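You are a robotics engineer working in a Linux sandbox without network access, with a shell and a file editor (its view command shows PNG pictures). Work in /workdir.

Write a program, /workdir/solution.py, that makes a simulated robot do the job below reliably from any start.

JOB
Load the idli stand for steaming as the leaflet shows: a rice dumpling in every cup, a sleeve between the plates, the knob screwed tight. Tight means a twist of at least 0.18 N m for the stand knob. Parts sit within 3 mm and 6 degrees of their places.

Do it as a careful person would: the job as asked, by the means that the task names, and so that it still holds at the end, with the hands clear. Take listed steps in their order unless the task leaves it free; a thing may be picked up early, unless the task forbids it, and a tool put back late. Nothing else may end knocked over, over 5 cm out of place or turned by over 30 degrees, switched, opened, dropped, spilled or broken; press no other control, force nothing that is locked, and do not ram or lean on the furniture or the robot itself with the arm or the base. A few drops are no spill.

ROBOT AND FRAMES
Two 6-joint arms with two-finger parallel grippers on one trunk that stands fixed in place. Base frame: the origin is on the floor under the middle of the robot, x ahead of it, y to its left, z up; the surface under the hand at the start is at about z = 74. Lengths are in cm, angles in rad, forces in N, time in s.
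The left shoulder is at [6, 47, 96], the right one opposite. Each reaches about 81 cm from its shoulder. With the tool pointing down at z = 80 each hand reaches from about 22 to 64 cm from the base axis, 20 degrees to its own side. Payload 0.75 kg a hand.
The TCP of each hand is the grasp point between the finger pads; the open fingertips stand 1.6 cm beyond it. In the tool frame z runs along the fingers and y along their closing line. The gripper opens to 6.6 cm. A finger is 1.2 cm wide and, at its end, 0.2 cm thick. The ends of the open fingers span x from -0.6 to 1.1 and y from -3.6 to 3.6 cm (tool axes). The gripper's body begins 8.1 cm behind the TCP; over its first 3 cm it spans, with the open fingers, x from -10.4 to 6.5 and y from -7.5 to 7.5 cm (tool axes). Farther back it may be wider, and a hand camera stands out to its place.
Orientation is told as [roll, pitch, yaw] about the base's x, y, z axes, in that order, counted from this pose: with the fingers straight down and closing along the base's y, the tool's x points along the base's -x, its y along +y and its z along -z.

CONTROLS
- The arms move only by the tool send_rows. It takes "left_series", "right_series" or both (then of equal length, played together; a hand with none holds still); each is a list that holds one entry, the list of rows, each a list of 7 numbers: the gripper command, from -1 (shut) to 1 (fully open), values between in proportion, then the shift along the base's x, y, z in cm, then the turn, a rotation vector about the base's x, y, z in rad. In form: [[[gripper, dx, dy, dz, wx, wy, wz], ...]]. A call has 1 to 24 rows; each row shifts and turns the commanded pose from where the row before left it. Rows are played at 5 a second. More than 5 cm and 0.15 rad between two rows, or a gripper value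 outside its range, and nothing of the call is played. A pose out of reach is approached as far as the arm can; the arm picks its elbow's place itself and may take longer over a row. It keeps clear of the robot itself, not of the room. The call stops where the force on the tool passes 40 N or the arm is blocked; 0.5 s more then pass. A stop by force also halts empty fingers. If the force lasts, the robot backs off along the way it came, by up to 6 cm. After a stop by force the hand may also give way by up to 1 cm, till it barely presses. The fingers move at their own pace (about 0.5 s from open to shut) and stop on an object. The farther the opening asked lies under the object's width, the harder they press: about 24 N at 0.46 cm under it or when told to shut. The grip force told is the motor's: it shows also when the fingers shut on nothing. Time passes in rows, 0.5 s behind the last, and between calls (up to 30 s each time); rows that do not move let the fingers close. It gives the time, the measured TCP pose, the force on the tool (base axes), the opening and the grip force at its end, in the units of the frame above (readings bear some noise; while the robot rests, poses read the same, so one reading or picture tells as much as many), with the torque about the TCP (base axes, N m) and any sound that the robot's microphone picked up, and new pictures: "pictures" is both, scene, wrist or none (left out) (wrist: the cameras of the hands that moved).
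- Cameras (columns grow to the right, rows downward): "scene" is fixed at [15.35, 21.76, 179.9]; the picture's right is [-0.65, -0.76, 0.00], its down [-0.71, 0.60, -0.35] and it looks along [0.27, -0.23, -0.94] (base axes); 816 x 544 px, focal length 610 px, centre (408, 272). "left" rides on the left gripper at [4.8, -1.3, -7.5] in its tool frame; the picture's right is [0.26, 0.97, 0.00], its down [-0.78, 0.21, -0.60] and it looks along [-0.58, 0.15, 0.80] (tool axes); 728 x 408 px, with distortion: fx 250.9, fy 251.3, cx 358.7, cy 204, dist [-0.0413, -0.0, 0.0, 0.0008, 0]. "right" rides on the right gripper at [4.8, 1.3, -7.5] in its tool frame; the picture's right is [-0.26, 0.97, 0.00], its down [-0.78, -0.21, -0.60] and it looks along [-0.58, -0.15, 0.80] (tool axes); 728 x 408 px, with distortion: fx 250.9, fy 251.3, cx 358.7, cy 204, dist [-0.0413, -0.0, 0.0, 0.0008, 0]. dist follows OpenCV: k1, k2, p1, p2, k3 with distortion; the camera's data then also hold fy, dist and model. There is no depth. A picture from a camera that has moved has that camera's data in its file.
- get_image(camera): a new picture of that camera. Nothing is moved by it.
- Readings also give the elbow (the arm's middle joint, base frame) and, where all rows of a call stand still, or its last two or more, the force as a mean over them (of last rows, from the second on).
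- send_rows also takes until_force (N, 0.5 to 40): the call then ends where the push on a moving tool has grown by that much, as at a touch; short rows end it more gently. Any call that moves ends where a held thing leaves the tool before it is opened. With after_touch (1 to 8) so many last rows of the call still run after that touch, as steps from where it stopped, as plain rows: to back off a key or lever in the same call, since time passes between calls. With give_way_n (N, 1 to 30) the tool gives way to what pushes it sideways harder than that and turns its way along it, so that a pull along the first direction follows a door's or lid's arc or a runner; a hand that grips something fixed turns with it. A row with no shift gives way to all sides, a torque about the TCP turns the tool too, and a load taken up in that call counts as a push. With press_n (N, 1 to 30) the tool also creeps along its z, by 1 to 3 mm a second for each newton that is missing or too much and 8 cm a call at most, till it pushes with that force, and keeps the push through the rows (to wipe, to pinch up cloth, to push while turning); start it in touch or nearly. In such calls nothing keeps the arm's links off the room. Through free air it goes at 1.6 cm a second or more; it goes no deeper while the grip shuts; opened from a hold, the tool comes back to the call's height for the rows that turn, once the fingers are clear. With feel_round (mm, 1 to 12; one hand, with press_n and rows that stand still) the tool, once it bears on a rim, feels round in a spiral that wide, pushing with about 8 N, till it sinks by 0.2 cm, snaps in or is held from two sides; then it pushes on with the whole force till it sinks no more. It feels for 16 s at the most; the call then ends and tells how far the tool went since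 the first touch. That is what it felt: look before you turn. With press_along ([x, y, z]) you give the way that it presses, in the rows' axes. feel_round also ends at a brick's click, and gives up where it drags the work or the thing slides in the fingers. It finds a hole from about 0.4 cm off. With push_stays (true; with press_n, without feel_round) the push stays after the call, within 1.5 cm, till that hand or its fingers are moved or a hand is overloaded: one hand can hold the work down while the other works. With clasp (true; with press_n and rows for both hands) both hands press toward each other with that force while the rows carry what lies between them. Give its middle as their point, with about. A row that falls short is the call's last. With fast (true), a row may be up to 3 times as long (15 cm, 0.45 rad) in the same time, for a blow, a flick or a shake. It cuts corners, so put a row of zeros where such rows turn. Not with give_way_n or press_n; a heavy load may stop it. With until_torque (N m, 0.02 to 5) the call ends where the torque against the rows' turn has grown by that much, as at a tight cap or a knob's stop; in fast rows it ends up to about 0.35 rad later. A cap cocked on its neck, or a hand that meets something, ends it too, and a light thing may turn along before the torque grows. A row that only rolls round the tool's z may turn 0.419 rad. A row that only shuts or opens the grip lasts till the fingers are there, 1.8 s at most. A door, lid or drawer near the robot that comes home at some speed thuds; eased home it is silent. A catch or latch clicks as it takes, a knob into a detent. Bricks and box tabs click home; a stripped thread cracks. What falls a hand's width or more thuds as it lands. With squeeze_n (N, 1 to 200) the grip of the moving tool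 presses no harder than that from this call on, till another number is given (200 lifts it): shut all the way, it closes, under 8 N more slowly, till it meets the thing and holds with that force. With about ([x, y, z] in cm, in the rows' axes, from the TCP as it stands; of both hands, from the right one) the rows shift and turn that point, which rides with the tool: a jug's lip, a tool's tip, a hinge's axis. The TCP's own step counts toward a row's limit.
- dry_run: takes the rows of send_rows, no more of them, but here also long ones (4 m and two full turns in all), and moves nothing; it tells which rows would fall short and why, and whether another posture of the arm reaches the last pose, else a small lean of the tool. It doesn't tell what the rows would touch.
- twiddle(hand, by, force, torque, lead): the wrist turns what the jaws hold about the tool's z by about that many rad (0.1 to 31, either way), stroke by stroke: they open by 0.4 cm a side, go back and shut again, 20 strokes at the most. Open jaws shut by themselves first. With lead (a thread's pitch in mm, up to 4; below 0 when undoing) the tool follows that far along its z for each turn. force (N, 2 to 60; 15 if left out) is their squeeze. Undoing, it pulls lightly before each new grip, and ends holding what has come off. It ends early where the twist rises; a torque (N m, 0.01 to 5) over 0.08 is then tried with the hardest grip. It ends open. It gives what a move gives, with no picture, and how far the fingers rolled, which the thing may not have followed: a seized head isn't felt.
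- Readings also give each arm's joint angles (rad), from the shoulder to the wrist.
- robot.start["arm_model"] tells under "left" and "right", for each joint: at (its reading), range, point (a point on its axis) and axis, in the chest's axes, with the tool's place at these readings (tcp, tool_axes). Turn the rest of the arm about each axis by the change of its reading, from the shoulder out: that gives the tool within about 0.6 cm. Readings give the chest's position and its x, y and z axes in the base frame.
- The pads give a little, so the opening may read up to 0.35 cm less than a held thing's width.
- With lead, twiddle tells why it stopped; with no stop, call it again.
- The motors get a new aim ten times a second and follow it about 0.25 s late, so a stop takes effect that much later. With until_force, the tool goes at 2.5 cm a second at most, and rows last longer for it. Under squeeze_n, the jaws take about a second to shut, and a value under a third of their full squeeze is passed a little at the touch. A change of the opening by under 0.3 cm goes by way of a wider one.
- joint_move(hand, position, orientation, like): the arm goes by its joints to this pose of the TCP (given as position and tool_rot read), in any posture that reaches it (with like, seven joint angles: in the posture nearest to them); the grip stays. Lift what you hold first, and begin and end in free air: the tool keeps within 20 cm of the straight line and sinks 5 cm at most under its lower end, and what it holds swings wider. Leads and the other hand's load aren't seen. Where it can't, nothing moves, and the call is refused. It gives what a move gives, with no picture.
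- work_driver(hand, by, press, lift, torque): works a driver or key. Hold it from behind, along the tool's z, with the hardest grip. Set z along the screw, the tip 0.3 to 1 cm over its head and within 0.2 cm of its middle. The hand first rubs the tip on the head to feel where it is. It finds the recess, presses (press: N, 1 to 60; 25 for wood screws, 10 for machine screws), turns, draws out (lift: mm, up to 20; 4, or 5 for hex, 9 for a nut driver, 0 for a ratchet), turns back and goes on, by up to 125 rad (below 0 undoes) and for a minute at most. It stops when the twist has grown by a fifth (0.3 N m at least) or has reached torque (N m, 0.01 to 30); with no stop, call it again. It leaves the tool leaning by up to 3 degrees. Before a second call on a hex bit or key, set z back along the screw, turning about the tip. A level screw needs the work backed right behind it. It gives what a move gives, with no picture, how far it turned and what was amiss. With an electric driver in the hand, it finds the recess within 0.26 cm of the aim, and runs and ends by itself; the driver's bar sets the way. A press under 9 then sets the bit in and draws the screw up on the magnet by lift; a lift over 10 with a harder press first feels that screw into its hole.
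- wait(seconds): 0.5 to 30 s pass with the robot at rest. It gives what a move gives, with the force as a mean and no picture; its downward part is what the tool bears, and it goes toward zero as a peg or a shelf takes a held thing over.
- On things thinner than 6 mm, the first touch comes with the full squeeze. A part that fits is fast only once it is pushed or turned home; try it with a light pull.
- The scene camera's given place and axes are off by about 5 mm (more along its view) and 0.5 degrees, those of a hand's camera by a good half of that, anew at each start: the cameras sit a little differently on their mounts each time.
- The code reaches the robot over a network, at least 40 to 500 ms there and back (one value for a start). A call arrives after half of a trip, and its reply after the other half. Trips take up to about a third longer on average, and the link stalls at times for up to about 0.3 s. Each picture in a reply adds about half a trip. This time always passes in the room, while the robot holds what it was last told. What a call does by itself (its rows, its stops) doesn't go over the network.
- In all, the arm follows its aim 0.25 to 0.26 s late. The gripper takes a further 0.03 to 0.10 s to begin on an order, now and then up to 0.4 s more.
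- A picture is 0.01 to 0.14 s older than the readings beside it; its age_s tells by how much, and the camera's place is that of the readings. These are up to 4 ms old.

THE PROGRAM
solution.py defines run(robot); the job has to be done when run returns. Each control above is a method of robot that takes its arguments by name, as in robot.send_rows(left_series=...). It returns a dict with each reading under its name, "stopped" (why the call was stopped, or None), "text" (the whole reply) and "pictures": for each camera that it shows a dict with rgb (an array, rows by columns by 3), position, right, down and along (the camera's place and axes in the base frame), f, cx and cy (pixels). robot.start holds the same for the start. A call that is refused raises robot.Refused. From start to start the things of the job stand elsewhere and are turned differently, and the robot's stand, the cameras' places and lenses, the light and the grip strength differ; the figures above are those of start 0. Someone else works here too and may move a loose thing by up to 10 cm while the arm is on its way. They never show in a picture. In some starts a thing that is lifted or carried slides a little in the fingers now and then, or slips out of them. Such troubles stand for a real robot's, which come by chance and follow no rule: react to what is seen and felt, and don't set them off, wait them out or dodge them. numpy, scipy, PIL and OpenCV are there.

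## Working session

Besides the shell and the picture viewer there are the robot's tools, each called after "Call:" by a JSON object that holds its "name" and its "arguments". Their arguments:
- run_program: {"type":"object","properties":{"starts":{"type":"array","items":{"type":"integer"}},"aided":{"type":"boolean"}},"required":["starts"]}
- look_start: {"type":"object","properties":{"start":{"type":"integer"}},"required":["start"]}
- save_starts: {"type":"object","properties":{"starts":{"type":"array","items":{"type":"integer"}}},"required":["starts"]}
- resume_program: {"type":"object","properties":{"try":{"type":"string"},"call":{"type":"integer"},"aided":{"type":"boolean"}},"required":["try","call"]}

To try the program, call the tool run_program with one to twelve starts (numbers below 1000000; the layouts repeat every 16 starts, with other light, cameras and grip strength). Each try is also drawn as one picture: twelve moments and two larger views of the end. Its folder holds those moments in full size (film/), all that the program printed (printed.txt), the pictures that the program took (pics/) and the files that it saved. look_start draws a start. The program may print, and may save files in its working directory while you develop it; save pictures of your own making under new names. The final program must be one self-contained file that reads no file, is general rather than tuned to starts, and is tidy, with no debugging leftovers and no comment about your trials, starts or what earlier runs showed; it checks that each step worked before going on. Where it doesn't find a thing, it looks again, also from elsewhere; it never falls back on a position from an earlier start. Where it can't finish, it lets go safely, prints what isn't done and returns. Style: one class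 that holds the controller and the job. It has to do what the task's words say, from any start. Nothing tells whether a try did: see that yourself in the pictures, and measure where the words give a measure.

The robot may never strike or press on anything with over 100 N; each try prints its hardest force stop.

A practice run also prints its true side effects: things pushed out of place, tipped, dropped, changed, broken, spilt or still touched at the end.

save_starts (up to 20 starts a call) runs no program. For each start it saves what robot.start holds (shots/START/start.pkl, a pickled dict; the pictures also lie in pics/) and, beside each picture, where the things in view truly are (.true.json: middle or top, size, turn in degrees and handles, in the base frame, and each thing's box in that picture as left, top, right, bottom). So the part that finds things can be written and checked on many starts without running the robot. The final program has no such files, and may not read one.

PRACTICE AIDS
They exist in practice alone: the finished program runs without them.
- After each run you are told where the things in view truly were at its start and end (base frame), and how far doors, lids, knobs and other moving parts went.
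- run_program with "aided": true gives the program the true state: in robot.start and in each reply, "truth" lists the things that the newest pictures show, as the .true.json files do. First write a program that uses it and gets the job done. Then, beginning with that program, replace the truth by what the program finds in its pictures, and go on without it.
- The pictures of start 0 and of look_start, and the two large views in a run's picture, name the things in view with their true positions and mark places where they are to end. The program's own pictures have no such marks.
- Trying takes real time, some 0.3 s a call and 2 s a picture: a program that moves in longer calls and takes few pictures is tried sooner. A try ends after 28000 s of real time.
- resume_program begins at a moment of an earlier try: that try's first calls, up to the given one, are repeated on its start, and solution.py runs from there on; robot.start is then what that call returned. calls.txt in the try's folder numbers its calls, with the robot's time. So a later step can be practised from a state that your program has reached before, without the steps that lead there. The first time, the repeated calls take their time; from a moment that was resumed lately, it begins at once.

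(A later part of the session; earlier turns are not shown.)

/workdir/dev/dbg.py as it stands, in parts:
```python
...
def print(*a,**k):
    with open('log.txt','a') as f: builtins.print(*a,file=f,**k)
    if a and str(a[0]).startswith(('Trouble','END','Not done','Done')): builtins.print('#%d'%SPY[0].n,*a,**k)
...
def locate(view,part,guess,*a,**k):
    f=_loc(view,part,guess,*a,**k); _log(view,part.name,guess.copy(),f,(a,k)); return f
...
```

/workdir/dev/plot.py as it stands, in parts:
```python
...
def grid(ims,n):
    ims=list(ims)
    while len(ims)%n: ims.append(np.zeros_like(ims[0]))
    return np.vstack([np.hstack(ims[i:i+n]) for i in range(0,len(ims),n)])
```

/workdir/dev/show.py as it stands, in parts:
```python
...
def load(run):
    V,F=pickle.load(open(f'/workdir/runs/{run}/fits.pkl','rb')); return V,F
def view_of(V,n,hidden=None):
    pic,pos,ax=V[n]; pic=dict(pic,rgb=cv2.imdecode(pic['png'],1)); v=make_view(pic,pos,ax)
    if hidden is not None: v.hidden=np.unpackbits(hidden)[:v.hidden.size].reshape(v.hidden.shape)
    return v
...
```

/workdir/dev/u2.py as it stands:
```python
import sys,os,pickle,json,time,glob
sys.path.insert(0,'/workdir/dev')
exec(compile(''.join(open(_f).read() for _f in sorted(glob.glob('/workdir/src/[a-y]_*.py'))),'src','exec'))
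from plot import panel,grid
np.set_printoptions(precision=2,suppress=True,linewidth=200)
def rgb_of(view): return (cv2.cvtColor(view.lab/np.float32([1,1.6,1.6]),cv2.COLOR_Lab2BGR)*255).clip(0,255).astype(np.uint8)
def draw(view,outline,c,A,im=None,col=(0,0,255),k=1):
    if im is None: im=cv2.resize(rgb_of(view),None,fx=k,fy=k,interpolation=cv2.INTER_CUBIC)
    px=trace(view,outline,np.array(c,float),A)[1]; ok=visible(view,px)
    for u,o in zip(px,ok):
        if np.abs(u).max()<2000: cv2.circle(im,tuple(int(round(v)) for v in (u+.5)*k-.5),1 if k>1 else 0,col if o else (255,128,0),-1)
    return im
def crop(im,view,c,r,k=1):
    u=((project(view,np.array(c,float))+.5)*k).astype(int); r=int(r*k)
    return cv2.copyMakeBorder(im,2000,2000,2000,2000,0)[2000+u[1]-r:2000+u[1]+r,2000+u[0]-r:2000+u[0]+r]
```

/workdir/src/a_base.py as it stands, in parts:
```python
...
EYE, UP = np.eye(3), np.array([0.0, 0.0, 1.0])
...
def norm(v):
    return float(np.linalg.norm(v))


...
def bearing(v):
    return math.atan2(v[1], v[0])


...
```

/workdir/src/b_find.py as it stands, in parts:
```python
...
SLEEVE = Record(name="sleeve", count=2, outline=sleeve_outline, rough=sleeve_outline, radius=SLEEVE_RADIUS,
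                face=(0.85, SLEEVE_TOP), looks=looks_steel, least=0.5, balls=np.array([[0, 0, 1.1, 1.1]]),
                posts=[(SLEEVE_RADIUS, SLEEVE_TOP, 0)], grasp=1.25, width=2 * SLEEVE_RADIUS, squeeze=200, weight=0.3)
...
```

View /workdir/dev/a.png

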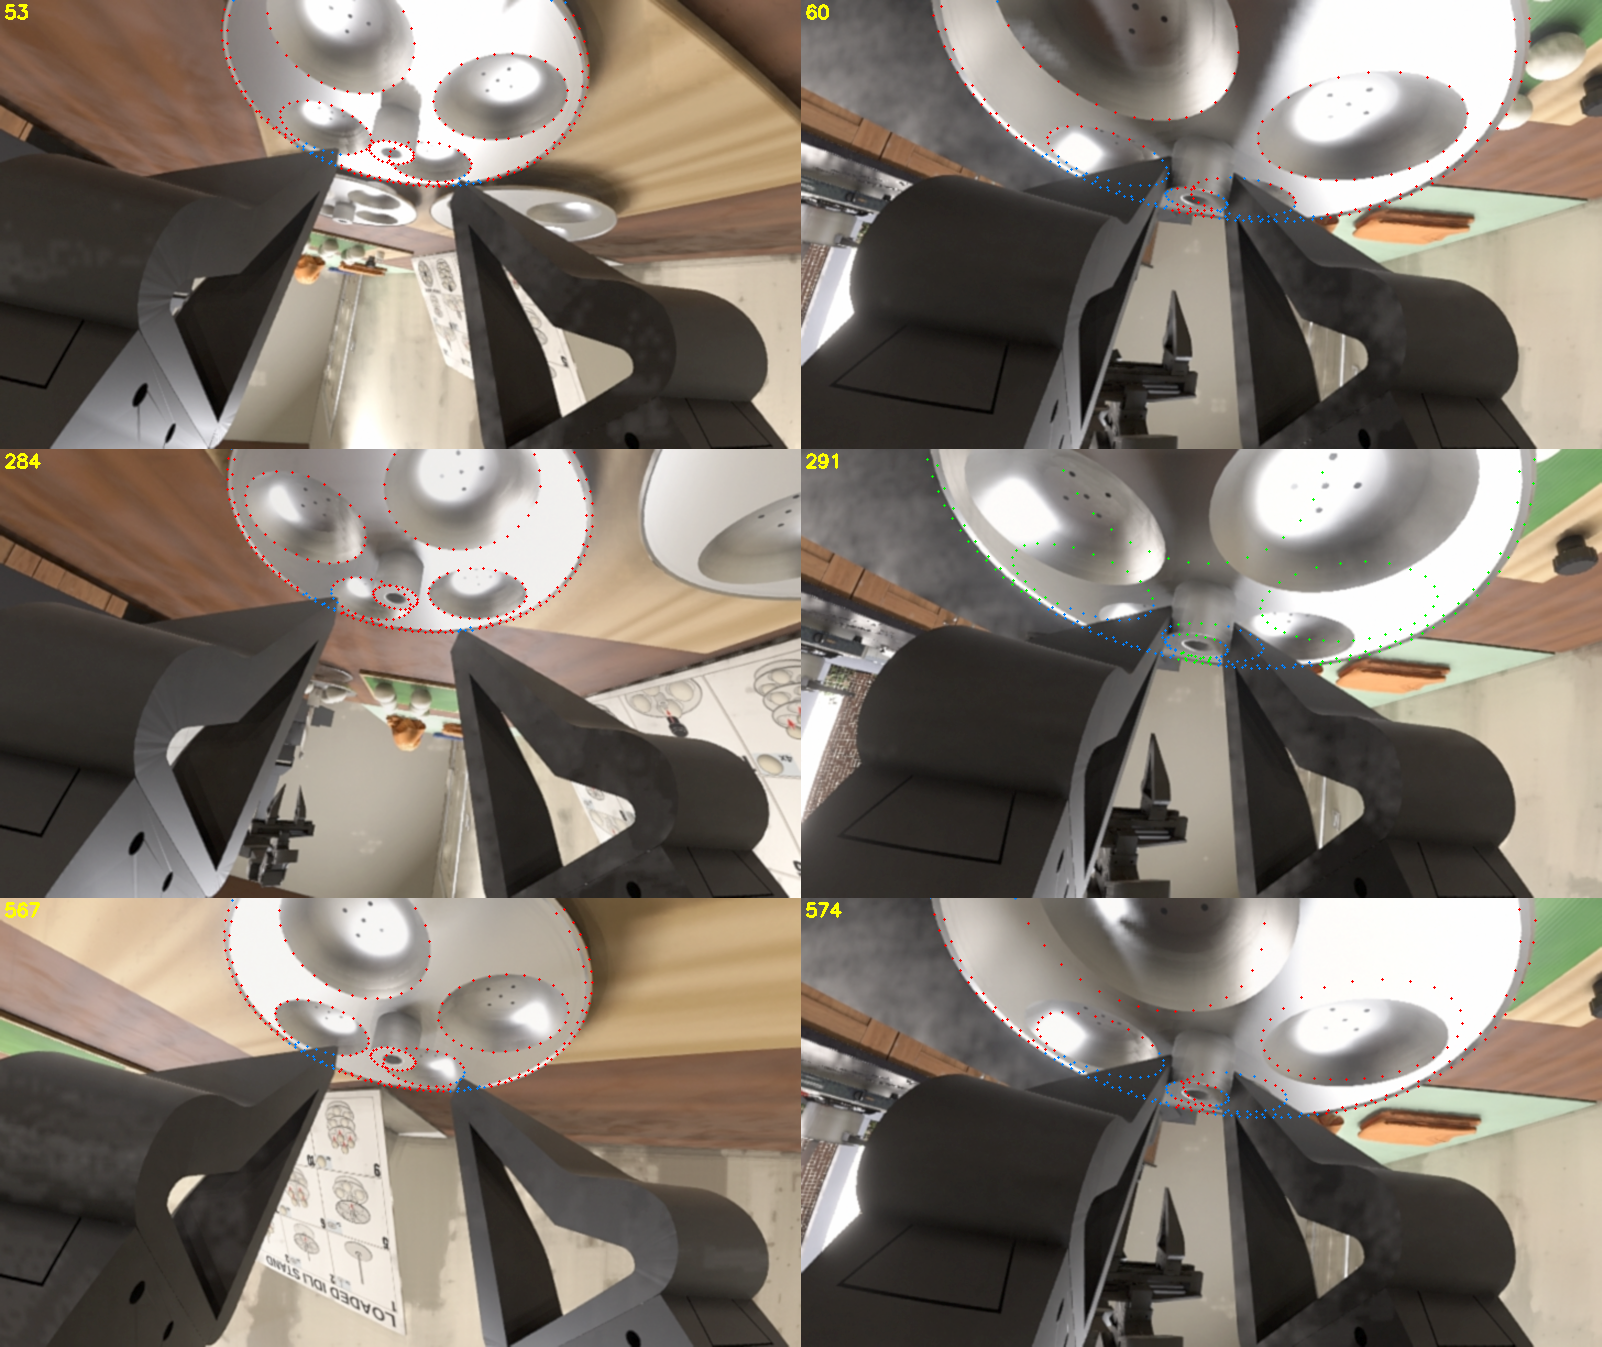

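```bash
cd /workdir && cat > dev/sl1.py <<'E'
import sys; sys.path.insert(0,'/workdir/dev')
from show import *
ims=[]
for run in sys.argv[1].split(','):
    V,F=load(run); done=set()
    for n,name,guess,f,hid,extra in F:
        if name!='sleeve' or guess[2]<90 or n in done: continue
        done.add(n); v=view_of(V,n)
        if norm(v.position-guess)<13: continue
        part=Record(**vars(SLEEVE)); part.least=.2; part.looks=lambda *a:True
        g=locate(v,part,guess,.8,.5,.01,EYE); k=3
        im=cv2.resize(rgb_of(v),None,fx=k,fy=k,interpolation=cv2.INTER_CUBIC)
        if g: draw(v,sleeve_outline,g.place,g.axes,im,k=k)
        im=crop(im,v,guess+0*UP,33,k).copy(); cv2.putText(im,'%d %.2f %.0f'%(n,g.quality if g else 0,np.degrees(bearing(guess-v.position))),(2,14),0,.5,(0,0,255),1); ims.append(im)
print(len(ims)); cv2.imwrite('/workdir/dev/a.png',grid(ims[:48],8))
E
python3 dev/sl1.py 015_start3,015_start1
```

```text
61
```

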